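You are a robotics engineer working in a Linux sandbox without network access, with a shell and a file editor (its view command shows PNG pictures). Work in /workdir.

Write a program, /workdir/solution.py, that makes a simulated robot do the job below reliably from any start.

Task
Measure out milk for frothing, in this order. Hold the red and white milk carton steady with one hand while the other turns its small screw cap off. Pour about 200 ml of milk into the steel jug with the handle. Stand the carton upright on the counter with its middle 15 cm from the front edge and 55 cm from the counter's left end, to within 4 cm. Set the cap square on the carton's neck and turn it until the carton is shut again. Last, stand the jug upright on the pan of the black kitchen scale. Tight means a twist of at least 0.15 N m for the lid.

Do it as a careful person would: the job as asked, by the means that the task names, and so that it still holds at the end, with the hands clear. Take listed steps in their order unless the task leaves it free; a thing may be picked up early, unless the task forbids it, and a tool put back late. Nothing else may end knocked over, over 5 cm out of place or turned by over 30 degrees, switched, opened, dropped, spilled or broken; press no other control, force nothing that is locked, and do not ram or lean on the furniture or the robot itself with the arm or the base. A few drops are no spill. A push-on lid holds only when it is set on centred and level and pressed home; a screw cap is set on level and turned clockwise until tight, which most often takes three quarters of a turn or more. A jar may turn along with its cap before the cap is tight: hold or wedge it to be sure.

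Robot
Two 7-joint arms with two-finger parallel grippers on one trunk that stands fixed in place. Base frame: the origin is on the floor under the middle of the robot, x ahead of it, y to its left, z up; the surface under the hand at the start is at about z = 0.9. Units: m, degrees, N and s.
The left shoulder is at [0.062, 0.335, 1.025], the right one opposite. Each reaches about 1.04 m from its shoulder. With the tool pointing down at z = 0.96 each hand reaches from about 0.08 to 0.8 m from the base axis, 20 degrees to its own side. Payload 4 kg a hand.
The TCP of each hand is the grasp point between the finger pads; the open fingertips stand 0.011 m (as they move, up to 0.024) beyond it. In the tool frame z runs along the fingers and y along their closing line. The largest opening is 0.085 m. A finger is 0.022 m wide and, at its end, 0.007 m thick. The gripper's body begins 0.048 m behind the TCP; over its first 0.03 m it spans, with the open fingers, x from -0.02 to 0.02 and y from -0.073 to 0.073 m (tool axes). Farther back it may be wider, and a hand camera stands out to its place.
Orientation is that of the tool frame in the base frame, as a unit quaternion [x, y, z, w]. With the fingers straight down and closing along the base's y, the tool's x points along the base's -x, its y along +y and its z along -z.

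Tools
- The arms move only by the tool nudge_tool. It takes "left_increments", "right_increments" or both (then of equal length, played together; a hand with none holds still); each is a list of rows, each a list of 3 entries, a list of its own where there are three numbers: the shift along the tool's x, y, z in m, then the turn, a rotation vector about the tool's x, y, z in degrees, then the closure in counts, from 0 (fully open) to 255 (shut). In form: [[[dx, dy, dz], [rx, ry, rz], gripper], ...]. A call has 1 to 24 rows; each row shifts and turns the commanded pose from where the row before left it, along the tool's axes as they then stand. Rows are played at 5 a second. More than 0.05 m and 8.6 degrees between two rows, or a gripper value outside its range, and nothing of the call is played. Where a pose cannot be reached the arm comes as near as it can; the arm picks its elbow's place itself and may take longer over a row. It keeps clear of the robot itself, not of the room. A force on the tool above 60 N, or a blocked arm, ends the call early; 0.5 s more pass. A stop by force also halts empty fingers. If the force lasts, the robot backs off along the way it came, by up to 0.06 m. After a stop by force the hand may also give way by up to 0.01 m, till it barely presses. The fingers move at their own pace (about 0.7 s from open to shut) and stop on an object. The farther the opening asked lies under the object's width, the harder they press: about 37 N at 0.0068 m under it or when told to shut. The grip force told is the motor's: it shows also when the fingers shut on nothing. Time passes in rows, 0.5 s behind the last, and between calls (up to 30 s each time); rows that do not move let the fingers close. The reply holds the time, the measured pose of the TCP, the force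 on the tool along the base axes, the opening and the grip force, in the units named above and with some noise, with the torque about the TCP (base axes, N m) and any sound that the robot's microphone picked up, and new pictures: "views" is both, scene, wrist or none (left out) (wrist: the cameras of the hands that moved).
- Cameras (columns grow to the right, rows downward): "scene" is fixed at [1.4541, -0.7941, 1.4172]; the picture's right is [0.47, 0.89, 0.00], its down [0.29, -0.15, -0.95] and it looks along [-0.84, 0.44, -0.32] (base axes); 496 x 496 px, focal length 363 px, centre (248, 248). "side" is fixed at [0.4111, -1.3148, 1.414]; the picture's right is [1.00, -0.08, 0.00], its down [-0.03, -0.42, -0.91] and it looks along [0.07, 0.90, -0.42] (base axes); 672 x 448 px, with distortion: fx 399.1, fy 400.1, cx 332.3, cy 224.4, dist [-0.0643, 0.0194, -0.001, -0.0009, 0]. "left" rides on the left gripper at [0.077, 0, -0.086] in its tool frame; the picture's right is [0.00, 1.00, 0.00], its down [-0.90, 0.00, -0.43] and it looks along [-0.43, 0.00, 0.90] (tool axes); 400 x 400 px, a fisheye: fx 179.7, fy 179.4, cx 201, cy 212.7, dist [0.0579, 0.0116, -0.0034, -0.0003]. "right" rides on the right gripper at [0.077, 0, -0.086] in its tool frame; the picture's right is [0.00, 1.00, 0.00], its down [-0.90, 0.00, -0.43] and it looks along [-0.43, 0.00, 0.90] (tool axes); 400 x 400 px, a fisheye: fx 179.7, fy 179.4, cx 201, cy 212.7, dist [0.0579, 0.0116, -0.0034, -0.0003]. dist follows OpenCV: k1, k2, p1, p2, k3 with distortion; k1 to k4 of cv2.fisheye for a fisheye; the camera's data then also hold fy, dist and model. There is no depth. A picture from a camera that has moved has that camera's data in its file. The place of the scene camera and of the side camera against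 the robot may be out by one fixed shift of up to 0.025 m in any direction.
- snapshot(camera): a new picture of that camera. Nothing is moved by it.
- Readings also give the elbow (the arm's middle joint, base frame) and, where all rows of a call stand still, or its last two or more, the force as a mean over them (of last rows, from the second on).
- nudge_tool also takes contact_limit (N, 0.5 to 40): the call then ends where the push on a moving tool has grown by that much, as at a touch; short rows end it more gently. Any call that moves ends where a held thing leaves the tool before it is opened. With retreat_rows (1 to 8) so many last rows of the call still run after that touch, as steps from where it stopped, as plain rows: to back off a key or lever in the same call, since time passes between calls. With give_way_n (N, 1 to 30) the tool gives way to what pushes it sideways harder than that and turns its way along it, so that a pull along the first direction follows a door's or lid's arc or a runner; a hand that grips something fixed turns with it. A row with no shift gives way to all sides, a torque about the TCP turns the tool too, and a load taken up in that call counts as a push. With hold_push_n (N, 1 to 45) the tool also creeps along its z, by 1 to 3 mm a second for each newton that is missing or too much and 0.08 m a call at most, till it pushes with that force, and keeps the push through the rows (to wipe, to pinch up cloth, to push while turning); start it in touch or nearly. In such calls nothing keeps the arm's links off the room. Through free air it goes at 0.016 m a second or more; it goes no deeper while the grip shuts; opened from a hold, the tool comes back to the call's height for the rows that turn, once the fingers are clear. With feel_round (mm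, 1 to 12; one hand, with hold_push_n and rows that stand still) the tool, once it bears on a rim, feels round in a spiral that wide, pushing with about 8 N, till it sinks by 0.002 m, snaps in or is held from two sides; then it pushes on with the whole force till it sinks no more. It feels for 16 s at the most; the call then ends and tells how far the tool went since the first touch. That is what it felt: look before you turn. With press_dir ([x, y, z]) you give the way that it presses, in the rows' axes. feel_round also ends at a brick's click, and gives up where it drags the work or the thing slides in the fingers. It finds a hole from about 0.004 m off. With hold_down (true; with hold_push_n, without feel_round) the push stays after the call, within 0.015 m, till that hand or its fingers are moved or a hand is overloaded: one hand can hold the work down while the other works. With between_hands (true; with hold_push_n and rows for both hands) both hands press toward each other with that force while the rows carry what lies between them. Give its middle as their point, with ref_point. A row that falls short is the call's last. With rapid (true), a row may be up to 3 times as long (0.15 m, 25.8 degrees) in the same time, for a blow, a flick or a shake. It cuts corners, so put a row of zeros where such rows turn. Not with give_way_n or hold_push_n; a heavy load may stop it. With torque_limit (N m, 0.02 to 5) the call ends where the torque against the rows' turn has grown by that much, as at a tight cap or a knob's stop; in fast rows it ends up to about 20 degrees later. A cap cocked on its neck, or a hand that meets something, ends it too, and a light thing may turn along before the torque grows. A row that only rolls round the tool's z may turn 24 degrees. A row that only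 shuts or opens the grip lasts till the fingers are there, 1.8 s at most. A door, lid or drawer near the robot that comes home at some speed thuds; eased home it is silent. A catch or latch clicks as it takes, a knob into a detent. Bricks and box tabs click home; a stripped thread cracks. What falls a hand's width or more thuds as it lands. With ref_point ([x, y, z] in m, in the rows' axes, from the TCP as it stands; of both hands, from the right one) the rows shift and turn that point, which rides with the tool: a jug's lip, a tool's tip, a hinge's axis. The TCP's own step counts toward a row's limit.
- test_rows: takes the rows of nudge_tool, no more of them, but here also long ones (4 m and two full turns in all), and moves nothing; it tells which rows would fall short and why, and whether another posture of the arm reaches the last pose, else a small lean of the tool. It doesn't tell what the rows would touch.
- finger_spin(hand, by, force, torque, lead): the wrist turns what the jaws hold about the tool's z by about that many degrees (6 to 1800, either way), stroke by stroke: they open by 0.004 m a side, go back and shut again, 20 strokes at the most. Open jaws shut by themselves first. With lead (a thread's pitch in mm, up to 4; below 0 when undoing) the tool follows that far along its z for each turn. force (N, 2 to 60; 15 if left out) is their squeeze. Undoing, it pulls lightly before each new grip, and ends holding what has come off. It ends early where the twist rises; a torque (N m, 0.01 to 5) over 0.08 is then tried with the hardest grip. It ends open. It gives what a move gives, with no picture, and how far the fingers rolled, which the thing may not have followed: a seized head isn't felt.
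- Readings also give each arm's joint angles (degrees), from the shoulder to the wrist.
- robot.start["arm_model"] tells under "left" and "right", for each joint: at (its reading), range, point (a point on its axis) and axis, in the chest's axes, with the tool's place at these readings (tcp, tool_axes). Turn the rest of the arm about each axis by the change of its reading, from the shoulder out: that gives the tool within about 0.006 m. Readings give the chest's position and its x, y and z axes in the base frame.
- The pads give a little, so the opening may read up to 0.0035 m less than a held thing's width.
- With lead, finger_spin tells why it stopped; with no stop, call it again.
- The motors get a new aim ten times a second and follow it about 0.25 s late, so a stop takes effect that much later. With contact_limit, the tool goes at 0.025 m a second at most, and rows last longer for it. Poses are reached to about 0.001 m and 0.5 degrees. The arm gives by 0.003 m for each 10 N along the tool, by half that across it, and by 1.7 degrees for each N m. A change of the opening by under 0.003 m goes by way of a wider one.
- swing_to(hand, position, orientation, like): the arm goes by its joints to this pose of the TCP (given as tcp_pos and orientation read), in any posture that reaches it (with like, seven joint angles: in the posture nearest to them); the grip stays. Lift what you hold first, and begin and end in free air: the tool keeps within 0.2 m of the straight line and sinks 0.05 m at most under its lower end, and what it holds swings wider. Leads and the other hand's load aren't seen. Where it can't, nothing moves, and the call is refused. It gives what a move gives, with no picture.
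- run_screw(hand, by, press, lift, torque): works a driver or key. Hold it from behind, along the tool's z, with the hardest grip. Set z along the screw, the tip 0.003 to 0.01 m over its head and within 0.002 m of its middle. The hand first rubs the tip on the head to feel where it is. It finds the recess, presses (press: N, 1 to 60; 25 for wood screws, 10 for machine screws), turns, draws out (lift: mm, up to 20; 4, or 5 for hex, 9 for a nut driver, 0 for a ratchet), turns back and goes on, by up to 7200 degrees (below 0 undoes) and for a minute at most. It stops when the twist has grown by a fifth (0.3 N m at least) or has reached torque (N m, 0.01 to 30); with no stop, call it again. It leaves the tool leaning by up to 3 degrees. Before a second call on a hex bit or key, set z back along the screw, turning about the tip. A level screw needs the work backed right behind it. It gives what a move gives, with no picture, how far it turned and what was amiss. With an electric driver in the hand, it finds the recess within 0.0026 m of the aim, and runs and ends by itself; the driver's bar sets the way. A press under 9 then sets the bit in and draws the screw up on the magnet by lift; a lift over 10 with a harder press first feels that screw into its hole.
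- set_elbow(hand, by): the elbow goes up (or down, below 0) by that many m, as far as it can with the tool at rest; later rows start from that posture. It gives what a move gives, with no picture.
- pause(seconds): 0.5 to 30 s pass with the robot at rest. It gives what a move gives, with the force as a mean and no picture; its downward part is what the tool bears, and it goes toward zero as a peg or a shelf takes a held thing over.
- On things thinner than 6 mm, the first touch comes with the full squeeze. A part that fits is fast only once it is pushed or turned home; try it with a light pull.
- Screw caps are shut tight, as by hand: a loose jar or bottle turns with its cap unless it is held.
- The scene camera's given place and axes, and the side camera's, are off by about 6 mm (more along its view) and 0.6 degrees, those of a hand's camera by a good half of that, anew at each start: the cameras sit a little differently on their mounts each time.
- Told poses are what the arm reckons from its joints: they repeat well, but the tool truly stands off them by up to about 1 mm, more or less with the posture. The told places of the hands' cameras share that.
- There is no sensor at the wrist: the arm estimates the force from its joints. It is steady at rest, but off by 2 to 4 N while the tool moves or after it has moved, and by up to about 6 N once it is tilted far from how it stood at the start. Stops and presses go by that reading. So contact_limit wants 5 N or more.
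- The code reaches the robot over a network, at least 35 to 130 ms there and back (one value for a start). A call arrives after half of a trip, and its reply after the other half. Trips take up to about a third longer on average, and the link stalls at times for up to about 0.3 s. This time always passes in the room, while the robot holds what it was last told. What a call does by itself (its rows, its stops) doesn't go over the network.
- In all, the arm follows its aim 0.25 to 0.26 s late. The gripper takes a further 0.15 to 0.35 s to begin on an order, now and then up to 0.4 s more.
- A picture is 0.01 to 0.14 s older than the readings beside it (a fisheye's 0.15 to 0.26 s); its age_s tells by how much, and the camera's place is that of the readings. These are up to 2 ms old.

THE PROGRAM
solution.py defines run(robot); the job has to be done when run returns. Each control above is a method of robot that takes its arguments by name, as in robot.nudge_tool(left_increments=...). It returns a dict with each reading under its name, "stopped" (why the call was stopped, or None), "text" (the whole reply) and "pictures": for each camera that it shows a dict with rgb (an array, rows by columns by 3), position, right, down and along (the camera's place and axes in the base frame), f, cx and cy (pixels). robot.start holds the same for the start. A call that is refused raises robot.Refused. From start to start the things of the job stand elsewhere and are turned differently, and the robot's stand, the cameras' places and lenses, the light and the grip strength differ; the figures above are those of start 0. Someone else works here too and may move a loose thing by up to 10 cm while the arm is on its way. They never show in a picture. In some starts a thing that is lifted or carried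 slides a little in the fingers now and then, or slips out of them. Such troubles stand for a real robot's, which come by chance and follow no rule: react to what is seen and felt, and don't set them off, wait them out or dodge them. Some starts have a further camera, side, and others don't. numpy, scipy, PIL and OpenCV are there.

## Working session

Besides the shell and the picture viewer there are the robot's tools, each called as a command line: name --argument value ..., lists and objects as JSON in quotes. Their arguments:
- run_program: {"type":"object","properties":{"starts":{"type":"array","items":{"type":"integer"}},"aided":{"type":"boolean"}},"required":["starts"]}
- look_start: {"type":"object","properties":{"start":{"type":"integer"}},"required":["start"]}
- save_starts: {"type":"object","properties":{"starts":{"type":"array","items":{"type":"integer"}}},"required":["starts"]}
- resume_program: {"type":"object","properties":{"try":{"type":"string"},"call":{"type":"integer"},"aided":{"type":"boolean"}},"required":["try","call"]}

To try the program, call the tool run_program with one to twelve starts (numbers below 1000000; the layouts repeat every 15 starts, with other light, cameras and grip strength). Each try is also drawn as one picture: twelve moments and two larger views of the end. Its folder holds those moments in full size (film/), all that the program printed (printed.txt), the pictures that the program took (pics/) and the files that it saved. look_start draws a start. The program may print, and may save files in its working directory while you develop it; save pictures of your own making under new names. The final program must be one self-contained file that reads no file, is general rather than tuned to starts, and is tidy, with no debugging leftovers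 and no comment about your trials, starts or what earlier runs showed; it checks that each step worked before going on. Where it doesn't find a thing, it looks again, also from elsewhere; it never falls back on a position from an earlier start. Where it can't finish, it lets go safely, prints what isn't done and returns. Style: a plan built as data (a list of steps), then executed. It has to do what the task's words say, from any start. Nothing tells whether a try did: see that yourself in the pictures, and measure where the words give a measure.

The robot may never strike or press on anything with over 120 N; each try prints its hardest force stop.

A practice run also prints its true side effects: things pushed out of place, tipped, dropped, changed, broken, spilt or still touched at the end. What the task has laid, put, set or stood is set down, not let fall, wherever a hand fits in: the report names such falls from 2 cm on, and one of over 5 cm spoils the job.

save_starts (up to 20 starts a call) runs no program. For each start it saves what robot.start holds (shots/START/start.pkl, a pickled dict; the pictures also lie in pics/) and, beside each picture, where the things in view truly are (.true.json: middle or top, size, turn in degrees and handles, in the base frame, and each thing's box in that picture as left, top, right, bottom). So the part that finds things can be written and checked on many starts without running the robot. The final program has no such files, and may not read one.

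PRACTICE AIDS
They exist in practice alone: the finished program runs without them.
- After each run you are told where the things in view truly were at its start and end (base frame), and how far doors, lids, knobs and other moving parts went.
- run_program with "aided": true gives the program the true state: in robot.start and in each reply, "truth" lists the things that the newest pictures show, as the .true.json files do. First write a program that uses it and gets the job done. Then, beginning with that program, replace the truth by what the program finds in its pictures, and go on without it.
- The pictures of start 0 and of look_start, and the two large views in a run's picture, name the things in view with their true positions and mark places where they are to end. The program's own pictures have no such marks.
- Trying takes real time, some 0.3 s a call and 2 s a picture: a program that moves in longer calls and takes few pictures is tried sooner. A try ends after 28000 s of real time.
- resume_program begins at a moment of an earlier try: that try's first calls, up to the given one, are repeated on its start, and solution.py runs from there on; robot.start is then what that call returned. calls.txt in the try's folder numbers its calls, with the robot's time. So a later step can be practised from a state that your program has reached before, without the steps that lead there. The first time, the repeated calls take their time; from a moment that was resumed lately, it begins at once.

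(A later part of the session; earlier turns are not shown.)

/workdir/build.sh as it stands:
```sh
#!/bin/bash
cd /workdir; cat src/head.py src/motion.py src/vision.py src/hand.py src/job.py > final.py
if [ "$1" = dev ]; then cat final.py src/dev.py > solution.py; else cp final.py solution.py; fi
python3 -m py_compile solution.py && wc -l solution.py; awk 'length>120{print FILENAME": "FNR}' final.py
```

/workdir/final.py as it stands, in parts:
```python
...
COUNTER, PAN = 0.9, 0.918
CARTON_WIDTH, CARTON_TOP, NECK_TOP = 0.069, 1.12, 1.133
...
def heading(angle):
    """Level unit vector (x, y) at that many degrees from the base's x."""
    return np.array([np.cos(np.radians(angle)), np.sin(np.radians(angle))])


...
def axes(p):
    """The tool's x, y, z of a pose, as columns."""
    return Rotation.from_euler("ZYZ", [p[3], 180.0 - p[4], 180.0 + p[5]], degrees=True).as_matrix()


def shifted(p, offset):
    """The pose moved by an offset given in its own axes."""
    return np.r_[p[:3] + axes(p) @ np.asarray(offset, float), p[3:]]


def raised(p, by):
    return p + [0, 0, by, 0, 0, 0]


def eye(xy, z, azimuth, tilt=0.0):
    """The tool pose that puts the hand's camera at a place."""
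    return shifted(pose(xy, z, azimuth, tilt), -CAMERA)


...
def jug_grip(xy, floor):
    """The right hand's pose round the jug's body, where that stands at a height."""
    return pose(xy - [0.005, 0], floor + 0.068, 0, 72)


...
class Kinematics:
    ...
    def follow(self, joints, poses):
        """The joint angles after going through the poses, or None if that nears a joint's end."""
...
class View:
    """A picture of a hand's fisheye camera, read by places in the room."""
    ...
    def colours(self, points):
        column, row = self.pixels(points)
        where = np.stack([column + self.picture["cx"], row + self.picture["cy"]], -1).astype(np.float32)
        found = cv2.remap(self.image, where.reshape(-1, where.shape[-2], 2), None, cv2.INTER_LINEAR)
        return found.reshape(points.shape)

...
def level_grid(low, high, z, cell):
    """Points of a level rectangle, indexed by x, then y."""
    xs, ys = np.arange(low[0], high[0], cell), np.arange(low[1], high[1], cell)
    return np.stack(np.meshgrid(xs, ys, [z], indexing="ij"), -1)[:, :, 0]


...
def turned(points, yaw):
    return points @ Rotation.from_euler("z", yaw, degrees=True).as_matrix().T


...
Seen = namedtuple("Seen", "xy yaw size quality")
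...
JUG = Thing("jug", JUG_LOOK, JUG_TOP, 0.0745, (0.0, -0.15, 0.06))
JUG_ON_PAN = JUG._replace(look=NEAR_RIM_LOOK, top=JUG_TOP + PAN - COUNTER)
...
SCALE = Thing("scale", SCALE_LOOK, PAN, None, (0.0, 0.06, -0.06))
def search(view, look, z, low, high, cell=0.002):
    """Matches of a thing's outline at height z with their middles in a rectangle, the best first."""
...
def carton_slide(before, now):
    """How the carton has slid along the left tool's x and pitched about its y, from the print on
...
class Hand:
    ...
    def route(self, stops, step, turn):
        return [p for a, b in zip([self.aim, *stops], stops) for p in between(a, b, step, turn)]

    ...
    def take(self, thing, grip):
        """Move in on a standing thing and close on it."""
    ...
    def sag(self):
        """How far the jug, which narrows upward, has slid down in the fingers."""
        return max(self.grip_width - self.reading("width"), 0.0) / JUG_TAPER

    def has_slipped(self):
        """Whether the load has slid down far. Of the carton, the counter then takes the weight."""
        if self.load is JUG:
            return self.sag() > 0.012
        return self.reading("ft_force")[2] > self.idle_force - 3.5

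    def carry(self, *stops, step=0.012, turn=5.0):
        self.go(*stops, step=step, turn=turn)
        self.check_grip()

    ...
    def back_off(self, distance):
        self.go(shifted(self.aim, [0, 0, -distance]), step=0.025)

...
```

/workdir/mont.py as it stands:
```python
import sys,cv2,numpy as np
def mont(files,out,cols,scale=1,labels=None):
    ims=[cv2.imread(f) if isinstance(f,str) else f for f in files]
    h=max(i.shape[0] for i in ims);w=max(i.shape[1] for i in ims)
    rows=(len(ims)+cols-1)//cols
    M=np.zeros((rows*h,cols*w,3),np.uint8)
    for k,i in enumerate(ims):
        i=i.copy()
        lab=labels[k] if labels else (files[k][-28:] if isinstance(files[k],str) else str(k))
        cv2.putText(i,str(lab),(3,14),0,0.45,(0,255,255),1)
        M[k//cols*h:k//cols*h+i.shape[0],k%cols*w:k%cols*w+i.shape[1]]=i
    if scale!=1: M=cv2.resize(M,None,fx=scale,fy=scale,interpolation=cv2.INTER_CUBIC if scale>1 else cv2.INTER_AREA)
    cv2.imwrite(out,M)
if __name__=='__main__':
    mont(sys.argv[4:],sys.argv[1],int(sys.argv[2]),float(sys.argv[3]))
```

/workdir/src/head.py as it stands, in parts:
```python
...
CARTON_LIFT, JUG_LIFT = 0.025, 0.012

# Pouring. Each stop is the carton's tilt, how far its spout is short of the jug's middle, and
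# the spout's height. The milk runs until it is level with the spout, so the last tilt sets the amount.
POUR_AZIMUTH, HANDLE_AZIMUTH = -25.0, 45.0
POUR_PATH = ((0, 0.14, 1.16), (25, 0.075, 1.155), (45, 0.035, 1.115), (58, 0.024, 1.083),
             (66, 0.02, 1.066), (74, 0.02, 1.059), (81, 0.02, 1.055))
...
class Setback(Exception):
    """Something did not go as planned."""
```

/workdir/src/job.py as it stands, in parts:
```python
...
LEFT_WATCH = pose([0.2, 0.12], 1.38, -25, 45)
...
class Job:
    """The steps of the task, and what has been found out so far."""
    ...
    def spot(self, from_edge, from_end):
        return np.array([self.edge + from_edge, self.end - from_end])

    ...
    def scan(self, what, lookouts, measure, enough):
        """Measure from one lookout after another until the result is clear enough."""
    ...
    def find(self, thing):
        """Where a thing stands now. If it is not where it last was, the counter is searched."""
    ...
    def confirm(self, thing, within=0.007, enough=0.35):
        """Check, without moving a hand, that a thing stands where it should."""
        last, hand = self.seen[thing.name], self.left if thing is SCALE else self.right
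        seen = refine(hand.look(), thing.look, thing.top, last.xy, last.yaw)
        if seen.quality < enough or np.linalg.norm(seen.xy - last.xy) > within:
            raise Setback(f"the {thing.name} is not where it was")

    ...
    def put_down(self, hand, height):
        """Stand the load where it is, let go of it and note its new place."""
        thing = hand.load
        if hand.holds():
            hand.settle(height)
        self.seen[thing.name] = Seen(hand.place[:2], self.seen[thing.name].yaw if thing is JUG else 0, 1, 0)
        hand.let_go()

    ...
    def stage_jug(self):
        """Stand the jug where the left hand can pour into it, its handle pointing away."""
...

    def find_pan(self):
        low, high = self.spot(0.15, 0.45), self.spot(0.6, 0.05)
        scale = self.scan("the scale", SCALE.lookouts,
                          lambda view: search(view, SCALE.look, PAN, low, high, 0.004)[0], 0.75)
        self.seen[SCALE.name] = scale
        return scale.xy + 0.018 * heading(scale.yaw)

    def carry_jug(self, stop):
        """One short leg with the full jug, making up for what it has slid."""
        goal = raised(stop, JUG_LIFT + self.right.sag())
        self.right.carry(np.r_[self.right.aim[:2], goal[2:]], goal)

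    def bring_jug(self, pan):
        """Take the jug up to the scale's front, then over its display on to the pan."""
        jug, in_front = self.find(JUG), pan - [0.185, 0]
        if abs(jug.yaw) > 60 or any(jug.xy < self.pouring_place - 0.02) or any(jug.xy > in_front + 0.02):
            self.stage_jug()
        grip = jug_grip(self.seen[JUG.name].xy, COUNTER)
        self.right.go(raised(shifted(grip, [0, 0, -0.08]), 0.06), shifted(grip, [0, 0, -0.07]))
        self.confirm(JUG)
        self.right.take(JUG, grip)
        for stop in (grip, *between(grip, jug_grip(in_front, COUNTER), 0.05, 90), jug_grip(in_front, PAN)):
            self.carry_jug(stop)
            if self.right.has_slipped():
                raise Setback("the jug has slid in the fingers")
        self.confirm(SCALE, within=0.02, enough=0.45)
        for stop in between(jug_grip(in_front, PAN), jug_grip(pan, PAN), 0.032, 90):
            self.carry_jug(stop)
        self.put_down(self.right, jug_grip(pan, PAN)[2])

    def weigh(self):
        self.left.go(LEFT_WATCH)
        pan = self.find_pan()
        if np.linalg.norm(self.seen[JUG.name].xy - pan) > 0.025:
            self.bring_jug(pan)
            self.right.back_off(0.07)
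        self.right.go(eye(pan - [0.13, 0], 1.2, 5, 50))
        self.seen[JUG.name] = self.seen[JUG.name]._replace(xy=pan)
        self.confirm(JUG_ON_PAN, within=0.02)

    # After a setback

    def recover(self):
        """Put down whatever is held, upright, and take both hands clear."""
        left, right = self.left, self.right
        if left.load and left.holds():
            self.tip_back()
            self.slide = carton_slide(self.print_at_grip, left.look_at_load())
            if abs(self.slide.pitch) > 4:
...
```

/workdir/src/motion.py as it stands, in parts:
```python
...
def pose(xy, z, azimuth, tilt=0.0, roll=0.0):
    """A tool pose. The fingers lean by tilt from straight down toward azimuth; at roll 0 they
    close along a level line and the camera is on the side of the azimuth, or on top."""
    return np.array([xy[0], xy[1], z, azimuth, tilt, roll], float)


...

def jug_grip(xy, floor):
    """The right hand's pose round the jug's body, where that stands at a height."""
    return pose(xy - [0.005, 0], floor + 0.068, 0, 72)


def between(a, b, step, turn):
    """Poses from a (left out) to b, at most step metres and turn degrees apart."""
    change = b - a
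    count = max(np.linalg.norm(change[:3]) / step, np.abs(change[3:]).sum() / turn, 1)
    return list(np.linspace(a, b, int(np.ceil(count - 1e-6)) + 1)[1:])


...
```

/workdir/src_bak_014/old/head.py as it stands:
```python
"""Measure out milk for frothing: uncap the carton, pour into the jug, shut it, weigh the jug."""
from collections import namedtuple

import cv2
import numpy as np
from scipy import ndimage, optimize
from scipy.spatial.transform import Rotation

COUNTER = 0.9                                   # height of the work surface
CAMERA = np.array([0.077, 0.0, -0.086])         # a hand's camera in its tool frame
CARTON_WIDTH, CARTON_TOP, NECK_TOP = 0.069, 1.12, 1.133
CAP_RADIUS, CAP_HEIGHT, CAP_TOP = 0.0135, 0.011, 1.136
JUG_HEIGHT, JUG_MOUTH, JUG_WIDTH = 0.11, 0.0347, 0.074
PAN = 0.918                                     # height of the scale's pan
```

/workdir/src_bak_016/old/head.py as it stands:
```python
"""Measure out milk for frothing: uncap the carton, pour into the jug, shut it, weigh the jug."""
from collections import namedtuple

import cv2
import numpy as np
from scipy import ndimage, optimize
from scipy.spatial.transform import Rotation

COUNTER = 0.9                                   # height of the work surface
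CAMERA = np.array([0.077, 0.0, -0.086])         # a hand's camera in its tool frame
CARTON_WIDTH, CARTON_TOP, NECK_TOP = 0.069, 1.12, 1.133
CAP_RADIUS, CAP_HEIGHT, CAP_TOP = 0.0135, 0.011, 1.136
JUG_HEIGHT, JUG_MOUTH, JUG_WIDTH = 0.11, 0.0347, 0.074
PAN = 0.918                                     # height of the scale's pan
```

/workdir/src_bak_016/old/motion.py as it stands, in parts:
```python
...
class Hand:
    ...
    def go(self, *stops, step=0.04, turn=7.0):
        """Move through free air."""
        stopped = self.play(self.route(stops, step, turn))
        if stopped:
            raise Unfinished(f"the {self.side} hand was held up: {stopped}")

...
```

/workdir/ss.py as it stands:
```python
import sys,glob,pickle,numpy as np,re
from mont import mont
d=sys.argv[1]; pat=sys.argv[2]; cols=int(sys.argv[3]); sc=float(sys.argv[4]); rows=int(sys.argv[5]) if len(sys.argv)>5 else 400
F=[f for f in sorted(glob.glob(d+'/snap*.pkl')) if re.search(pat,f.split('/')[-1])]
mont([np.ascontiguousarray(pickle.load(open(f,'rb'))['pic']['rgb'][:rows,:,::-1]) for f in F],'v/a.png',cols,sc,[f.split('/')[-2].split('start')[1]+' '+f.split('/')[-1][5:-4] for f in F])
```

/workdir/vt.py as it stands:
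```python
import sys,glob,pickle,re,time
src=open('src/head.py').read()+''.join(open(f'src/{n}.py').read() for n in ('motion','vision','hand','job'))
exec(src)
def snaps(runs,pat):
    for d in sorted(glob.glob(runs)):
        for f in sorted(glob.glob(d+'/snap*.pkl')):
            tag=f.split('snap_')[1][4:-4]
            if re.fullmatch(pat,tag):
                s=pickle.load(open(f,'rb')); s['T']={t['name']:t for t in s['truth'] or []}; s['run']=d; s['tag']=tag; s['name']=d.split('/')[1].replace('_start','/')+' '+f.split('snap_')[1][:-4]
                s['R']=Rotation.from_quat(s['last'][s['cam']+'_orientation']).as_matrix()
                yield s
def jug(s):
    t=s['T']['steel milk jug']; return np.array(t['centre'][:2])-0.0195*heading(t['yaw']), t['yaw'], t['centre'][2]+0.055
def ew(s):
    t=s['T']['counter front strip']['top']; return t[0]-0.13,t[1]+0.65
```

```bash
cd /workdir && cat > t23.py <<'E'
from vt import *
st=pickle.load(open('shots/0/start.pkl','rb'))
class Rb: start=st
job=Job(Rb); R=job.right
for az in (0,10,15,20,25,30):
    out=[]
    for w,pan in ((.25,(.748,.09)),(.25,(.841,.1)),(.35,(.768,.26)),(.3,(.841,.21)),(.35,(.841,.26))):
        j=np.array([.525,w-.32]); pan=np.array(pan)-.008
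        q={.25:[44,37,-18,132,118,75,-163],.3:[53,37,-11,125,112,70,-159],.35:[66,39,0,116,105,62,-156]}[w]
        g=jug_grip(j,COUNTER); f=jug_grip(pan-[.177,0],PAN); P=jug_grip(pan,PAN); P[3]=az; R.aim=g
        q1=R.arm.follow(q,R.route([f,raised(P,.012)],.03,5))
        if q1 is None: out.append('FAIL'); continue
        R.aim=P
        E=eye(pan-.15*heading(az),1.2,az,48)
        q2=R.arm.follow(q1,R.route([shifted(P,[0,0,-.07]),E],.03,5))
        out.append(f"{q1[3]:.0f},{q1[4]:.0f},{q1[5]:.0f} > "+('FAIL' if q2 is None else f"{q2[3]:.0f},{q2[4]:.0f},{q2[5]:.0f}"))
    print(az,' | '.join(out))
E
python3 t23.py
```

```text
0 80,110,54 > 75,67,62 | 60,105,46 > 58,67,62 | 30,81,55 > 22,60,78 | 26,89,51 > 23,67,74 | FAIL
10 88,125,46 > 85,63,46 | 69,119,36 > 69,61,48 | 49,90,41 > 47,59,62 | 44,98,38 > 45,63,60 | 25,81,40 > 28,58,65
15 91,134,42 > 89,59,38 | 71,128,31 > 72,57,41 | 54,96,35 > 54,57,55 | 49,103,32 > 52,60,53 | 34,85,32 > 38,56,58
20 93,143,39 > 92,52,30 | 73,139,27 > 75,50,35 | 59,104,28 > 60,54,48 | 53,110,25 > 56,57,47 | 40,90,25 > 44,53,52
25 94,153,36 > 95,126,-29 | 74,150,24 > 78,129,-34 | 63,116,23 > 64,51,42 | 56,120,20 > 59,52,42 | 44,96,18 > 49,50,47
30 95,164,33 > 96,144,-21 | 75,162,21 > 78,145,-28 | 65,131,19 > 67,49,38 | 58,134,15 > 64,125,-42 | 47,107,10 > 52,51,44
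```

```bash
cd /workdir && python3 - <<'E'
def sub(f,a,b):
    s=open(f).read(); assert s.count(a)==1,(f,a,s.count(a)); open(f,'w').write(s.replace(a,b))
sub('src/motion.py','''def jug_grip(xy, floor):''','''def jug_grip(xy, floor, azimuth=0.0):''')
sub('src/motion.py','pose(xy - [0.005, 0], floor + 0.068, 0, 72)','pose(xy - 0.005 * heading(azimuth), floor + 0.068, azimuth, 72)')
s=open('src/job.py').read()
a=s.index('    def find_pan(self):'); b=s.index('    # After a setback')
s=s[:a]+'''    def find_pan(self):
        """The jug's place on the pan: near its middle, with room for the handle toward the wall."""
        low, high = self.spot(0.15, 0.45), self.spot(0.6, 0.05)
        scale = self.scan("the scale", SCALE.lookouts,
                          lambda view: search(view, SCALE.look, PAN, low, high, 0.004)[0], 0.75)
        self.seen[SCALE.name] = scale
        return scale.xy + turned([0.012, -0.008, 0], scale.yaw)[:2]

    def carry_jug(self, stop):
        """One short leg with the full jug, making up for what it has slid."""
        goal = raised(stop, JUG_LIFT + self.right.sag())
        self.right.carry(np.r_[self.right.aim[:2], goal[2], self.right.aim[3:]], goal)

    def bring_jug(self, pan):
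        """Take the jug up to the scale's front, then over its display on to the pan."""
        jug, in_front = self.find(JUG), pan - [0.18, 0]
        in_lane = all(self.pouring_place - 0.02 < jug.xy) and all(jug.xy < in_front + 0.02)
        if not in_lane or abs(jug.yaw - HANDLE_AZIMUTH) > 15:
            self.stage_jug()
        grip, on_pan = jug_grip(self.seen[JUG.name].xy, COUNTER), jug_grip(pan, PAN, PAN_AZIMUTH)
        self.right.go(raised(shifted(grip, [0, 0, -0.08]), 0.06), shifted(grip, [0, 0, -0.07]))
        self.confirm(JUG)
        self.right.take(JUG, grip)
        for stop in (grip, *between(grip, jug_grip(in_front, COUNTER), 0.05, 90), jug_grip(in_front, PAN)):
            self.carry_jug(stop)
            if self.right.has_slipped():
                raise Setback("the jug has slid in the fingers")
        self.confirm(SCALE, within=0.02, enough=0.45)
        for stop in between(jug_grip(in_front, PAN), on_pan, 0.032, 90):
            self.carry_jug(stop)
        self.put_down(self.right, on_pan[2])
        self.right.back_off(0.07)

    def weigh(self):
        self.left.go(LEFT_WATCH)
        pan = self.find_pan()
        if np.linalg.norm(self.seen[JUG.name].xy - pan) > 0.025:
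            self.bring_jug(pan)
        self.right.go(eye(pan - 0.14 * heading(PAN_AZIMUTH), 1.2, PAN_AZIMUTH, 50))
        self.seen[JUG.name] = Seen(pan, HANDLE_AZIMUTH + PAN_AZIMUTH, 1, 0)
        self.confirm(JUG_ON_PAN, within=0.02)

'''+s[b:]
open('src/job.py','w').write(s)
sub('src/head.py','''# Pouring. Each''','''# The way that the left hand points as it pours, the jug's handle then, and the right hand at the scale.
POUR_AZIMUTH, HANDLE_AZIMUTH, PAN_AZIMUTH = -25.0, 45.0, 15.0

# Pouring. Each''')
sub('src/head.py','''POUR_AZIMUTH, HANDLE_AZIMUTH = -25.0, 45.0
''','')
sub('src/head.py','83.15','83.1')
E
./build.sh dev; grep -n "While" -B8 -A3 runs/019_start8/printed.txt | cut -c1-200 | head -50
```

```text
1043 solution.py
86-  snap 21 uncap.inspect C[0.498,-0.288,1.016]45/0 J[0.538,0.034,0.955]45/0 L[0.476,-0.449,0.905]-132/0
87-    = locate [ 0.4749 -0.4495] -0.0 0.9583 1.0
88-  153.2 pour.fly r (11s) P[0.6193,-0.0592,1.218] J[7,38,-35,30,7,96,35] F[-1.4,-0.7,2.0] w0.0851 g0.1 E[0.31,-0.3,1.36] 
89-  snap 22 pour.confirm C[0.498,-0.288,1.016]45/0 J[0.538,0.034,0.955]45/0 L[0.476,-0.449,0.905]-132/0
90-    = refine [0.5266 0.0197] 44.295 0.9981 0.8351
91-  156.0 pour.carry l (8s) P[0.4827,-0.1977,1.0448] J[61,42,-4,118,-30,-74,13] F[0.8,1.7,-10.7] w0.0667 g44.8 t0.00 
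92-  snap 23 pour.watch_slide C[0.482,-0.197,1.033]55/18 J[0.538,0.034,0.955]45/0 L[0.476,-0.449,0.905]-132/0
93-    = carton_slide 0.0066 18.1853 0.6329
94:While trying to pour the milk into the jug: the carton has shifted in the fingers
95-  snap 24 recover C[0.482,-0.197,1.033]55/18 J[0.538,0.034,0.955]45/0 L[0.476,-0.449,0.905]-132/0
96-    = carton_slide 0.0064 18.2976 0.6336
97-  158.5 recover l (5s) P[0.4818,-0.1974,1.0553] J[61,29,-4,112,-47,-41,31] F[1.4,2.9,-10.7] w0.0667 g44.5 t18.22 
--
138-  226.6 hold_carton.jaws l (3s) P[0.4975,-0.2887,1.0204] J[58,49,-4,105,-17,-66,10] F[0.9,2.5,-1.4] w0.0667 g43.3 t0.00 
139-  snap 32 hold_carton.grip_carton C[0.497,-0.289,1.016]45/0 J[0.538,0.034,0.955]45/0 L[0.476,-0.449,0.905]-132/0
140-  230.3 pour.fly r (6s) P[0.6152,-0.0566,1.219] J[4,39,-50,31,19,96,31] F[-1.9,-0.7,2.2] w0.0848 g0.0 E[0.32,-0.32,1.35] 
141-  snap 33 pour.confirm C[0.497,-0.289,1.016]45/0 J[0.538,0.034,0.955]45/0 L[0.476,-0.449,0.905]-132/0
142-    = refine [0.5261 0.0202] 44.5804 1.0019 0.8454
143-  233.1 pour.carry l (5s) P[0.4823,-0.1986,1.0495] J[62,41,-4,118,-31,-73,12] F[2.1,-1.1,0.6] w0.0667 g45.2 t0.29 
144-  snap 34 pour.watch_slide C[0.491,-0.204,1.017]54/1 J[0.538,0.034,0.955]45/0 L[0.476,-0.449,0.905]-132/0
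145-    = carton_slide 0.0357 -20.1418 0.5792
146:While trying to pour the milk into the jug: the carton has shifted in the fingers
147-  snap 35 recover C[0.491,-0.204,1.017]54/1 J[0.538,0.034,0.955]45/0 L[0.476,-0.449,0.905]-132/0
148-    = carton_slide 0.036 -20.5625 0.5772
149-  234.7 recover l (3s) P[0.4818,-0.1952,1.0484] J[63,48,-2,118,-28,-87,8] F[-0.5,3.1,-5.3] w0.0663 g44.4 t8.91 
```

```bash
cd /workdir && sed -n 97,112p runs/019_start8/printed.txt | cut -c1-200; echo ...; sed -n 149,166p runs/019_start8/printed.txt | cut -c1-200; echo; grep -n "While" -B6 -A12 runs/019_start9/printed.txt | cut -c1-200; python3 ss.py 'runs/019_start8' '_(019|023|032|034)_' 4 0.8
```

```text
  158.5 recover l (5s) P[0.4818,-0.1974,1.0553] J[61,29,-4,112,-47,-41,31] F[1.4,2.9,-10.7] w0.0667 g44.5 t18.22 
  161.3 recover.feel l (6s) P[0.4824,-0.1984,1.0268] J[60,32,-5,113,-42,-45,25] F[-0.4,2.7,-5.9] w0.0667 g44.1 t17.91 stopped in row 10 (left hand): FORCE
  162.0 recover.settle l (3s) P[0.4826,-0.198,1.0289] J[59,32,-5,113,-43,-43,26] F[1.4,2.2,-9.6] w0.0663 g43.9 t18.85 
  163.5 recover.feel l (4s) P[0.4822,-0.1988,1.0271] J[60,32,-5,113,-43,-45,26] F[1.1,1.5,-5.2] w0.0667 g44.0 t17.99 stopped in row 4 (left hand): FORCE
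  166.1 recover.jaws l (4s) P[0.4823,-0.1989,1.0257] J[60,33,-5,113,-43,-45,26] F[1.2,2.2,-1.2] w0.0851 g0.0 t17.99 
  166.8 recover.jaws r (1s) P[0.6189,-0.0603,1.2185] J[7,38,-35,30,7,96,35] F[-1.5,0.5,0.5] w0.0851 g0.1 E[0.31,-0.3,1.36] 
  170.2 recover.fly r (5s) P[0.3981,-0.4805,1.2668] J[-41,1,-11,66,-7,99,28] F[0.2,0.2,1.2] w0.0851 g0.1 E[0.06,-0.34,1.45] 
  170.9 recover.jaws l (2s) P[0.4823,-0.1989,1.0258] J[60,33,-5,113,-43,-45,26] F[0.4,1.2,-1.0] w0.0851 g0.1 t17.99 
  172.1 recover.back_off l (2s) P[0.4317,-0.1629,1.0482] J[63,25,-6,122,-47,-47,27] F[1.7,2.2,-1.3] w0.0851 g0.0 t18.40 
  174.3 recover.release_carton l (3s) P[0.3982,-0.1384,1.2008] J[69,5,-4,112,-83,-36,68] F[0.9,2.2,-1.7] w0.0851 g0.0 t18.28 
  182.8 recover.swing l (10s) P[0.2003,0.1199,1.2202] J[51,-7,-4,80,0,106,0] F[-0.4,0.4,0.7] w0.0851 g0.1 t90.10 
  185.4 stage_carton.fly r (3s) P[0.4057,-0.1982,1.1836] J[-9,11,-38,71,7,100,-28] F[-0.4,-0.4,1.4] w0.0851 g0.0 E[0.13,-0.35,1.44] 
  snap 25 stage_carton.inspect C[0.479,-0.196,1.016]55/0 J[0.538,0.034,0.955]45/0 L[0.476,-0.449,0.905]-132/0
    = locate [ 0.4791 -0.1968] -34.497 1.0004 1.0
  187.9 stage_carton.shift r (3s) P[0.4791,-0.1972,1.1746] J[-9,24,-48,60,18,103,24] F[-0.6,-0.2,1.6] w0.0851 g0.0 E[0.22,-0.36,1.41] 
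  snap 26 stage_carton.confirm C[0.479,-0.196,1.016]55/0 J[0.538,0.034,0.955]45/0 L[0.476,-0.449,0.905]-132/0
...
  234.7 recover l (3s) P[0.4818,-0.1952,1.0484] J[63,48,-2,118,-28,-87,8] F[-0.5,3.1,-5.3] w0.0663 g44.4 t8.91 
  236.6 recover.feel l (5s) P[0.4828,-0.1978,1.0479] J[63,50,-1,117,-27,-90,7] F[2.1,0.5,-3.7] w0.0663 g44.3 t10.99 stopped in row 7 (left hand): FORCE
  237.4 recover.settle l (2s) P[0.4813,-0.1981,1.0478] J[63,48,-2,118,-28,-87,8] F[0.9,2.0,-10.3] w0.0663 g44.5 t9.03 
  239.3 recover.feel l (5s) P[0.4838,-0.1987,1.0472] J[63,50,-1,116,-28,-90,7] F[1.8,0.2,-3.2] w0.0663 g44.5 t11.39 stopped in row 7 (left hand): FORCE
  240.6 recover.jaws l (3s) P[0.4833,-0.1977,1.0474] J[63,50,-1,117,-28,-90,7] F[2.0,2.3,-1.5] w0.0851 g0.1 t10.75 
  241.4 recover.jaws r (2s) P[0.6151,-0.057,1.2192] J[4,39,-50,31,19,96,31] F[-2.1,-0.8,1.5] w0.0848 g0.0 E[0.32,-0.32,1.35] 
  244.8 recover.fly r (5s) P[0.3971,-0.4802,1.2669] J[-58,2,-28,66,-7,99,28] F[-0.3,0.2,1.3] w0.0848 g0.0 E[0.06,-0.34,1.45] 
  245.5 recover.jaws l (1s) P[0.4833,-0.1977,1.0472] J[63,50,-1,117,-28,-90,7] F[1.9,2.7,-1.7] w0.0851 g0.1 t10.65 
  246.7 recover.back_off l (3s) P[0.4314,-0.1619,1.0366] J[66,50,-4,127,-32,-99,4] F[1.2,1.7,-1.7] w0.0851 g0.0 t10.01 
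  248.8 recover.release_carton l (3s) P[0.3957,-0.1367,1.1677] J[68,26,-6,131,-38,-84,16] F[0.6,2.0,-1.6] w0.0851 g0.0 t10.09 
  259.1 recover.swing l (14s) P[0.201,0.1203,1.2203] J[52,-7,-3,81,0,106,0] F[0.8,0.6,0.7] w0.0851 g0.0 t89.74 
  261.8 stage_carton.fly r (4s) P[0.4082,-0.1979,1.1835] J[-19,15,-55,70,12,101,-33] F[-0.2,-0.6,1.9] w0.0848 g0.0 E[0.15,-0.37,1.43] 
  snap 36 stage_carton.inspect C[0.497,-0.208,1.016]55/0 J[0.538,0.034,0.955]45/0 L[0.476,-0.449,0.905]-132/0
    = locate [ 0.4973 -0.2085] -34.9373 1.0015 1.0
  262.7 stage_carton.fly r (1s) P[0.4207,-0.2091,1.1848] J[-20,16,-54,69,13,101,-31] F[-0.9,0.1,1.2] w0.0848 g0.1 E[0.16,-0.37,1.43] 
  snap 37 stage_carton.inspect C[0.497,-0.208,1.016]55/0 J[0.538,0.034,0.955]45/0 L[0.476,-0.449,0.905]-132/0
    = locate [ 0.4971 -0.2086] -34.9626 0.9992 1.0
  265.3 stage_carton.shift r (3s) P[0.497,-0.209,1.1733] J[-15,30,-63,56,28,107,19] F[0.5,-0.6,0.8] w0.0848 g0.0 E[0.26,-0.39,1.39] 

102-    = carton_slide 0.0033 -5.1688 0.9133
103-  snap 27 pour.confirm C[0.474,-0.072,1.05]-25/25 J[0.539,0.052,0.955]45/0 L[0.478,-0.43,0.905]137/0
104-    = refine [0.5253 0.0416] 44.2267 1.0118 0.8041
105-  161.7 pour.carry l (11s) P[0.4758,-0.0656,1.0245] J[51,44,-16,135,-36,-94,-48] F[-0.8,-4.3,-8.9] w0.0667 g40.7 t58.17 
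106-  snap 28 pour.watch_slide C[0.475,-0.069,1.022]-25/58 J[0.539,0.052,0.955]45/0 L[0.478,-0.43,0.905]137/0
107-    = carton_slide 0.0038 -6.0775 0.8781
108:While trying to pour the milk into the jug: the carton has shifted in the fingers
109-  164.9 recover.tip_back l (20s) P[0.4665,-0.0866,1.0507] J[64,37,-3,132,-41,-83,8] F[0.1,-4.0,-8.8] w0.0667 g40.3 t0.16 
110-  snap 29 recover C[0.467,-0.087,1.044]-25/2 J[0.539,0.052,0.955]45/0 L[0.478,-0.43,0.905]137/0
111-    = carton_slide 0.0051 -1.5643 0.9123
112-  167.6 recover.feel l (7s) P[0.467,-0.0862,1.0243] J[64,42,-2,132,-41,-87,5] F[0.6,-3.8,-3.1] w0.0667 g40.5 t0.00 stopped in row 9 (left hand): FORCE
113-  169.1 recover.settle l (4s) P[0.4662,-0.0866,1.0291] J[64,41,-2,132,-42,-86,6] F[-0.3,-2.7,-8.5] w0.0667 g39.9 t0.00 
114-  170.5 recover.feel l (3s) P[0.4673,-0.0856,1.0244] J[64,42,-2,132,-41,-87,5] F[-0.5,-4.8,-3.3] w0.0667 g40.6 t0.08 stopped in row 4 (left hand): FORCE
115-  172.8 recover.jaws l (4s) P[0.4675,-0.0854,1.0233] J[64,42,-2,132,-41,-87,5] F[0.3,-4.6,1.4] w0.0852 g0.1 t0.00 
116-  173.6 recover.jaws r (1s) P[0.6192,-0.0391,1.2174] J[11,39,-32,26,7,97,34] F[-0.4,1.3,-1.3] w0.0852 g0.1 E[0.32,-0.29,1.35] 
117-  177.1 recover.fly r (5s) P[0.397,-0.48,1.2672] J[-37,1,-7,66,-8,100,28] F[0.8,0.6,1.7] w0.0852 g0.1 E[0.06,-0.34,1.45] 
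118-  177.9 recover.jaws l (2s) P[0.4674,-0.0856,1.0235] J[64,42,-2,132,-41,-87,5] F[-0.3,-4.8,0.6] w0.0852 g0.1 t0.00 
119-  179.0 recover.back_off l (2s) P[0.408,-0.0574,1.0246] J[71,42,-6,141,-50,-94,0] F[-0.8,-5.0,0.5] w0.0852 g0.2 t0.00 
120-  180.5 recover.release_carton l (2s) P[0.3672,-0.039,1.1644] J[75,12,-10,139,-62,-77,27] F[-0.9,-3.4,0.7] w0.0852 g0.0 t0.00 
```

View /workdir/v/a.png

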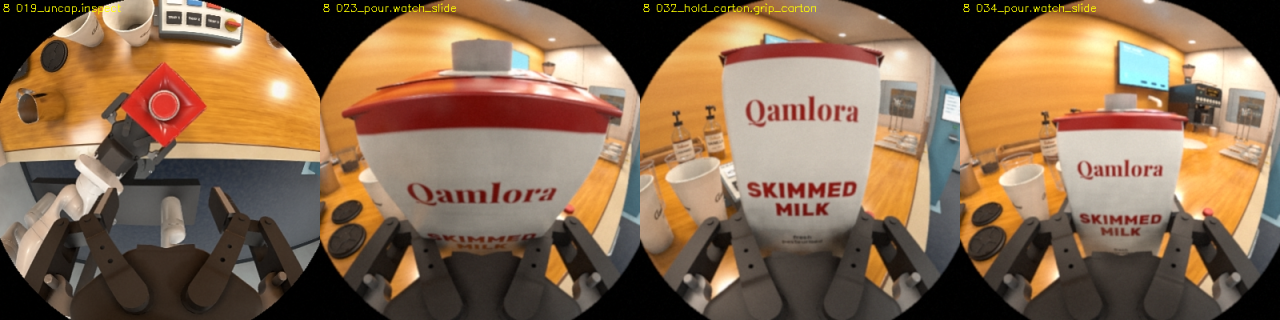

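```bash
cd /workdir && cat > t24.py <<'E'
from vt import *
def slide3(before, now):
    face = level_grid([0.0, -0.028], [0.1, 0.029], -CARTON_WIDTH / 2, 0.0015)
    def pattern(view, along, pitch, out):
        turn = Rotation.from_euler("y", pitch, degrees=True).as_matrix()
        green = np.log(view.colours(face @ turn.T + [along / 1000, 0, out / 1000])[..., 1] + 30)
        detail = ndimage.gaussian_filter(green, 1.0) - ndimage.gaussian_filter(green, 6.0)
        return detail / (np.linalg.norm(detail) + 1e-6)
    def mismatch(change):
        return 0.002 * np.abs(change[1:]).sum() - np.sum(reference * pattern(now, *change))
    reference = pattern(before, 0, 0, 0)
    guess = min(itertools.product(range(-40, 7, 2), range(-24, 25, 3), (-6, 0, 6, 12)), key=mismatch)
    fit = optimize.minimize(mismatch, guess, method="Nelder-Mead",
                            options={"initial_simplex": guess + 2*np.eye(4, 3), "xatol": 0.1})
    return fit.x, -fit.fun
def V(s):
    v=View(s['pic']); P=np.array(s['last']['left_tcp_pos']); v.position,v.axes=(v.position-P)@s['R'],v.axes@s['R']; return v
def rel(s):
    return (np.array(s['T']['milk carton']['centre'])-s['last']['left_tcp_pos'])@s['R']*1000
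ref=None; n=0; small=[]
for s in snaps(sys.argv[1],r'.*(grip_carton|watch_slide|recover)'):
    if s['cam']!='left': continue
    if s['tag'].endswith('grip_carton'): ref=s; continue
    if ref is None or ref['run']!=s['run'] or 'milk carton' not in s['T']: continue
    d=rel(s)-rel(ref); a=carton_slide(V(ref),V(s))
    t0=time.time()
    if abs(a.pitch)<2.5 and a.down<0.008 and a.quality>0.8:
        n+=1
        if n%6==0:
            x,q=slide3(V(ref),V(s)); small.append([x[0]+a.down*1000,x[1]-a.pitch,x[2],x[0]-d[0],q-a.quality])
        continue
    x,q=slide3(V(ref),V(s))
    ht=np.degrees(np.arccos(min(1,s['R'][2,0])))
    print(s['name'][:34].ljust(34),'true d',d[[0,2]].round(0),'tilt',s['T']['milk carton']['tilt'],f'hand {ht:.0f} | old {-a.down*1000:.0f} {a.pitch:.0f} q{a.quality:.2f} | new',x.round(0),f'q{q:.2f} {time.time()-t0:.1f}s')
print(np.round(np.mean(small,0),2),np.round(np.std(small,0),2),np.round(np.abs(small).max(0),2),len(small))
E
python3 t24.py 'runs/01[3469]_*' 2>&1 | tail -75
```

```text
014/1 024_pour.watch_slide         true d [-30.  10.] tilt 2 hand 1 | old -36 -12 q0.54 | new [-25.   5.  11.] q0.83 0.7s
014/1 025_recover                  true d [-30.  10.] tilt 2 hand 1 | old -36 -12 q0.55 | new [-26.   5.  11.] q0.83 0.7s
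014/1 034_pour.watch_slide         true d [-7. -1.] tilt 19 hand 0 | old 11 14 q0.66 | new [-8. 17. -1.] q0.59 0.7s
014/1 035_recover                  true d [-8. -1.] tilt 19 hand 0 | old 12 14 q0.66 | new [-8. 17. -0.] q0.59 0.6s
014/6 031_stand_carton.watch_slide true d [-4. -1.] tilt 13 hand 0 | old -6 16 q0.90 | new [-10.  13.   1.] q0.90 0.6s
014/6 032_recover                  true d [-5. -1.] tilt 13 hand 0 | old -11 14 q0.90 | new [-8. 15.  1.] q0.90 0.6s
014/7 033_stand_carton.watch_slide true d [-3. -0.] tilt 5 hand 0 | old -3 6 q0.96 | new [-3.  5. -0.] q0.96 0.6s
014/7 034_recover                  true d [-3. -0.] tilt 5 hand 0 | old -2 7 q0.96 | new [-3.  5. -0.] q0.96 0.6s
016/11 028_pour.watch_slide        true d [-7. -1.] tilt 30 hand 25 | old -3 20 q0.52 | new [-8. 15. -2.] q0.64 0.6s
016/11 029_recover                 true d [-6. -1.] tilt 18 hand 0 | old -2 20 q0.58 | new [-6. 17. -1.] q0.67 0.6s
016/11 050_stand_carton.watch_slid true d [-8. -0.] tilt 12 hand 0 | old -8 12 q0.71 | new [-8. 11. -0.] q0.76 0.6s
016/11 051_recover                 true d [-8. -0.] tilt 12 hand 0 | old -4 14 q0.73 | new [-8. 11. -0.] q0.76 0.6s
016/3 023_pour.watch_slide         true d [-6. -0.] tilt 20 hand 0 | old -28 18 q0.83 | new [-16.  21.   6.] q0.82 0.6s
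016/3 024_recover                  true d [-6. -0.] tilt 20 hand 0 | old -17 21 q0.83 | new [-16.  21.   6.] q0.82 0.6s
016/3 035_pour.watch_slide         true d [-7. -1.] tilt 20 hand 0 | old -21 20 q0.84 | new [-26.  19.  11.] q0.82 0.6s
016/3 036_recover                  true d [-7. -1.] tilt 20 hand 0 | old -22 20 q0.84 | new [-22.  20.   8.] q0.83 0.6s
016/3 051_pour.watch_slide         true d [-7. -1.] tilt 60 hand 58 | old -15 20 q0.79 | new [-18.  19.   6.] q0.78 0.6s
016/3 052_recover                  true d [-7. -0.] tilt 19 hand 0 | old -17 20 q0.83 | new [-17.  19.   5.] q0.82 0.6s
016/3 069_pour.watch_slide         true d [-4. -0.] tilt 58 hand 58 | old -4 4 q0.92 | new [-3.  6.  1.] q0.92 0.6s
016/3 071_stand_carton.watch_slide true d [-4. -0.] tilt 4 hand 1 | old -4 4 q0.93 | new [-2.  6.  2.] q0.93 0.6s
016/3 072_stand_carton.watch_slide true d [-4. -0.] tilt 4 hand 0 | old -4 4 q0.94 | new [-3.  5.  1.] q0.94 0.6s
016/3 073_stand_carton.watch_slide true d [-3. -0.] tilt 4 hand 0 | old -3 4 q0.93 | new [-2.  6.  2.] q0.93 0.6s
019/8 023_pour.watch_slide         true d [-8. -1.] tilt 18 hand 0 | old -7 18 q0.63 | new [-10.  15.  -0.] q0.70 0.5s
019/8 024_recover                  true d [-8. -1.] tilt 18 hand 0 | old -6 18 q0.63 | new [-10.  15.  -0.] q0.70 0.5s
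019/8 034_pour.watch_slide         true d [-28.  10.] tilt 1 hand 0 | old -36 -20 q0.58 | new [-26.   0.   8.] q0.79 0.5s
019/8 035_recover                  true d [-28.  10.] tilt 1 hand 0 | old -36 -21 q0.58 | new [-26.   0.   8.] q0.79 0.6s
019/9 026_pour.watch_slide         true d [ 1. -0.] tilt 25 hand 25 | old -3 -5 q0.91 | new [-3. -5.  0.] q0.91 0.6s
019/9 028_pour.watch_slide         true d [ 0. -0.] tilt 58 hand 58 | old -4 -6 q0.88 | new [-4. -6.  0.] q0.88 0.5s
019/9 042_pour.watch_slide         true d [-1. -0.] tilt 0 hand 0 | old -2 -3 q0.95 | new [-2. -3.  0.] q0.95 0.6s
019/9 045_pour.watch_slide         true d [-1. -0.] tilt 25 hand 25 | old -4 -5 q0.93 | new [-2. -3.  2.] q0.94 0.6s
019/9 047_pour.watch_slide         true d [-1.  0.] tilt 58 hand 58 | old -3 -4 q0.92 | new [-2. -3.  1.] q0.92 0.5s
[-0.05 -0.02  0.09 -0.05  0.  ] [0.3  0.22 0.44 0.56 0.  ] [1.37 0.77 2.04 1.24 0.  ] 22
```

```bash
cd /workdir && cat > t25.py <<'E'
from vt import *
from mont import mont
def V(s):
    v=View(s['pic']); P=np.array(s['last']['left_tcp_pos']); v.position,v.axes=(v.position-P)@s['R'],v.axes@s['R']; return v
face = level_grid([0.0, -0.028], [0.1, 0.029], -CARTON_WIDTH / 2, 0.0015)
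ims=[];labs=[];ims2=[]
for s in list(snaps('runs/019_start9',r'.*(grip_carton|watch_slide)'))[:6]:
    v=V(s); print(s['name'],v.position.round(4),v.axes.round(3)[2],s['pic'].get('age_s'))
    ims.append(np.ascontiguousarray(s['pic']['rgb'][:300,50:350,::-1])); labs.append(s['name'][6:])
    c=v.colours(face)[::-1]; ims2.append(cv2.resize(np.uint8(c[...,::-1]),(300,300),interpolation=cv2.INTER_NEAREST))
mont(ims+ims2,'v/a.png',6,0.72,labs+labs)
E
python3 t25.py
```

```text
019/9 018_hold_carton.grip_carton [ 0.0776 -0.0007 -0.0856] [-0.431 -0.003  0.902] 0.198
019/9 023_pour.watch_slide [ 0.0776 -0.0007 -0.0856] [-0.432 -0.001  0.902] 0.21
019/9 024_pour.watch_slide [ 0.0777 -0.0003 -0.0856] [-0.432 -0.     0.902] 0.206
019/9 026_pour.watch_slide [ 0.0777  0.0002 -0.0859] [-0.429  0.     0.903] 0.197
019/9 028_pour.watch_slide [ 0.0777  0.0001 -0.0855] [-0.43  -0.     0.903] 0.209
019/9 040_hold_carton.grip_carton [ 0.0778 -0.0002 -0.086 ] [-0.431 -0.002  0.902] 0.207
```

View /workdir/v/a.png

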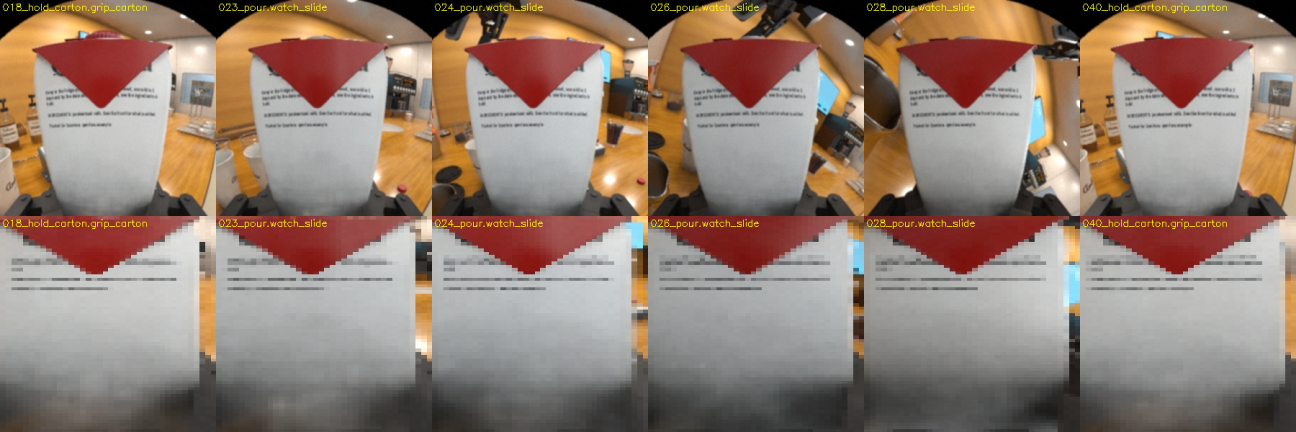

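```bash
cd /workdir && cat > t26.py <<'E'
from vt import *
from multiprocessing import Pool
def slide3(before, now, x0, x1, hw, cell, reg):
    face = level_grid([x0, -hw], [x1, hw+0.001], -CARTON_WIDTH / 2, cell)
    def pattern(view, along, pitch, out):
        turn = Rotation.from_euler("y", pitch, degrees=True).as_matrix()
        green = np.log(view.colours(face @ turn.T + [along / 1000, 0, out / 1000])[..., 1] + 30)
        detail = ndimage.gaussian_filter(green, 1.0) - ndimage.gaussian_filter(green, 6.0)
        return detail / (np.linalg.norm(detail) + 1e-6)
    def mismatch(change):
        return reg * np.abs(change[1:]).sum() - np.sum(reference * pattern(now, *change))
    reference = pattern(before, 0, 0, 0)
    guess = min(itertools.product(range(-40, 7, 2), range(-24, 25, 3), (-6, 0, 6, 12)), key=mismatch)
    fit = optimize.minimize(mismatch, guess, method="Nelder-Mead",
                            options={"initial_simplex": guess + 2*np.eye(4, 3), "xatol": 0.1})
    return np.r_[fit.x, -fit.fun]
def V(s):
    v=View(s['pic']); P=np.array(s['last']['left_tcp_pos']); v.position,v.axes=(v.position-P)@s['R'],v.axes@s['R']; return v
def rel(s):
    return (np.array(s['T']['milk carton']['centre'])-s['last']['left_tcp_pos'])@s['R']*1000
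VAR=[(0,0.1,0.028,0.0015,0.002),(0.015,0.1,0.021,0.0015,0.002),(0.025,0.1,0.021,0.001,0.002),(0.025,0.1,0.023,0.0015,0.001)]
def job(a):
    return [slide3(a[0],a[1],*v) for v in VAR]
data=[];ref=None;n=0
for s in snaps('runs/01[3469]_*',r'.*(grip_carton|watch_slide)'):
    if s['cam']!='left': continue
    if s['tag'].endswith('grip_carton'): ref=s; continue
    if ref is None or ref['run']!=s['run'] or 'milk carton' not in s['T']: continue
    d=rel(s)-rel(ref); ht=np.degrees(np.arccos(min(1,s['R'][2,0]))); ct=s['T']['milk carton']['tilt']
    tp=np.degrees(np.arccos(min(1,np.cos(np.radians(ct))/np.cos(np.radians(ht))))) if ht<30 else np.nan
    big=abs(d[0])>2.5; n+=1
    if big or n%2==0 or '019_start9' in s['run']: data.append((V(ref),V(s),s['name'],d,tp,big))
import os; print(os.cpu_count(),len(data))
with Pool(4) as p: res=p.map(job,data)
for a,r in zip(data,res):
    if a[5] and (a[4]>4 or abs(a[3][0])>12): print(a[2][:12].ljust(12),a[3][[0,2]].round(0),f'{a[4]:.0f}',' | '.join(f'{x[0]:.0f} {x[1]:.0f} {x[2]:.0f} q{x[3]:.2f}' for x in r))
for k in range(len(VAR)):
    E=np.array([[r[k][0]-a[3][0],r[k][1],r[k][2],r[k][3]] for a,r in zip(data,res) if not a[5]])
    print(VAR[k],'std',E.std(0).round(2),'max',np.abs(E).max(0).round(1),'minq',E[:,3].min().round(2),len(E))
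E
time python3 t26.py
```

```text
2 91
014/1 024_po [-30.  10.] 2 -25 5 11 q0.83 | -30 1 9 q0.92 | -29 1 9 q0.87 | -30 0 9 q0.93
014/1 034_po [-7. -1.] 19 -8 17 -1 q0.59 | -7 19 -0 q0.78 | -7 18 -0 q0.77 | -7 18 -0 q0.80
014/6 031_st [-4. -1.] 13 -10 13 1 q0.90 | -11 12 -1 q0.94 | -10 13 -1 q0.92 | -7 14 -2 q0.95
014/7 033_st [-3. -0.] 5 -3 5 -0 q0.96 | -4 5 -1 q0.98 | -4 4 -1 q0.98 | -3 5 -1 q0.98
016/11 028_p [-7. -1.] 17 -8 15 -2 q0.64 | -6 18 -0 q0.76 | -7 17 -1 q0.78 | -8 16 -0 q0.81
016/11 050_s [-8. -0.] 12 -8 11 -0 q0.76 | -7 12 0 q0.89 | -7 12 -0 q0.90 | -6 12 0 q0.91
016/3 023_po [-6. -0.] 20 -16 21 6 q0.82 | -14 20 2 q0.89 | -15 20 4 q0.86 | -15 20 4 q0.89
016/3 035_po [-7. -1.] 20 -26 19 11 q0.82 | -23 19 7 q0.87 | -20 20 6 q0.84 | -22 19 7 q0.90
016/3 049_po [-6. -1.] 19 -0 -0 0 q0.98 | -0 0 0 q0.99 | -0 0 -0 q0.99 | -0 0 -0 q0.99
016/3 072_st [-4. -0.] 4 -3 5 1 q0.94 | -2 6 0 q0.95 | -4 4 -1 q0.93 | -2 6 -0 q0.95
019/8 023_po [-8. -1.] 18 -10 15 -0 q0.70 | -6 18 1 q0.82 | -6 17 0 q0.82 | -7 17 0 q0.83
019/8 034_po [-28.  10.] 1 -26 0 8 q0.79 | -25 1 8 q0.93 | -26 0 8 q0.89 | -26 0 8 q0.92
(0, 0.1, 0.028, 0.0015, 0.002) std [0.96 1.12 0.35 0.02] max [4.1 5.6 2.2 1. ] minq 0.88 69
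(0.015, 0.1, 0.021, 0.0015, 0.002) std [0.68 0.46 0.18 0.01] max [2.3 2.7 0.6 1. ] minq 0.96 69
(0.025, 0.1, 0.021, 0.001, 0.002) std [0.62 0.25 0.27 0.02] max [1.3 1.1 1.  1. ] minq 0.89 69
(0.025, 0.1, 0.023, 0.0015, 0.001) std [0.7  0.8  0.83 0.02] max [2.4 4.9 6.3 1. ] minq 0.93 69
real	1m42.304s
user	3m19.510s
sys	0m1.155s
```

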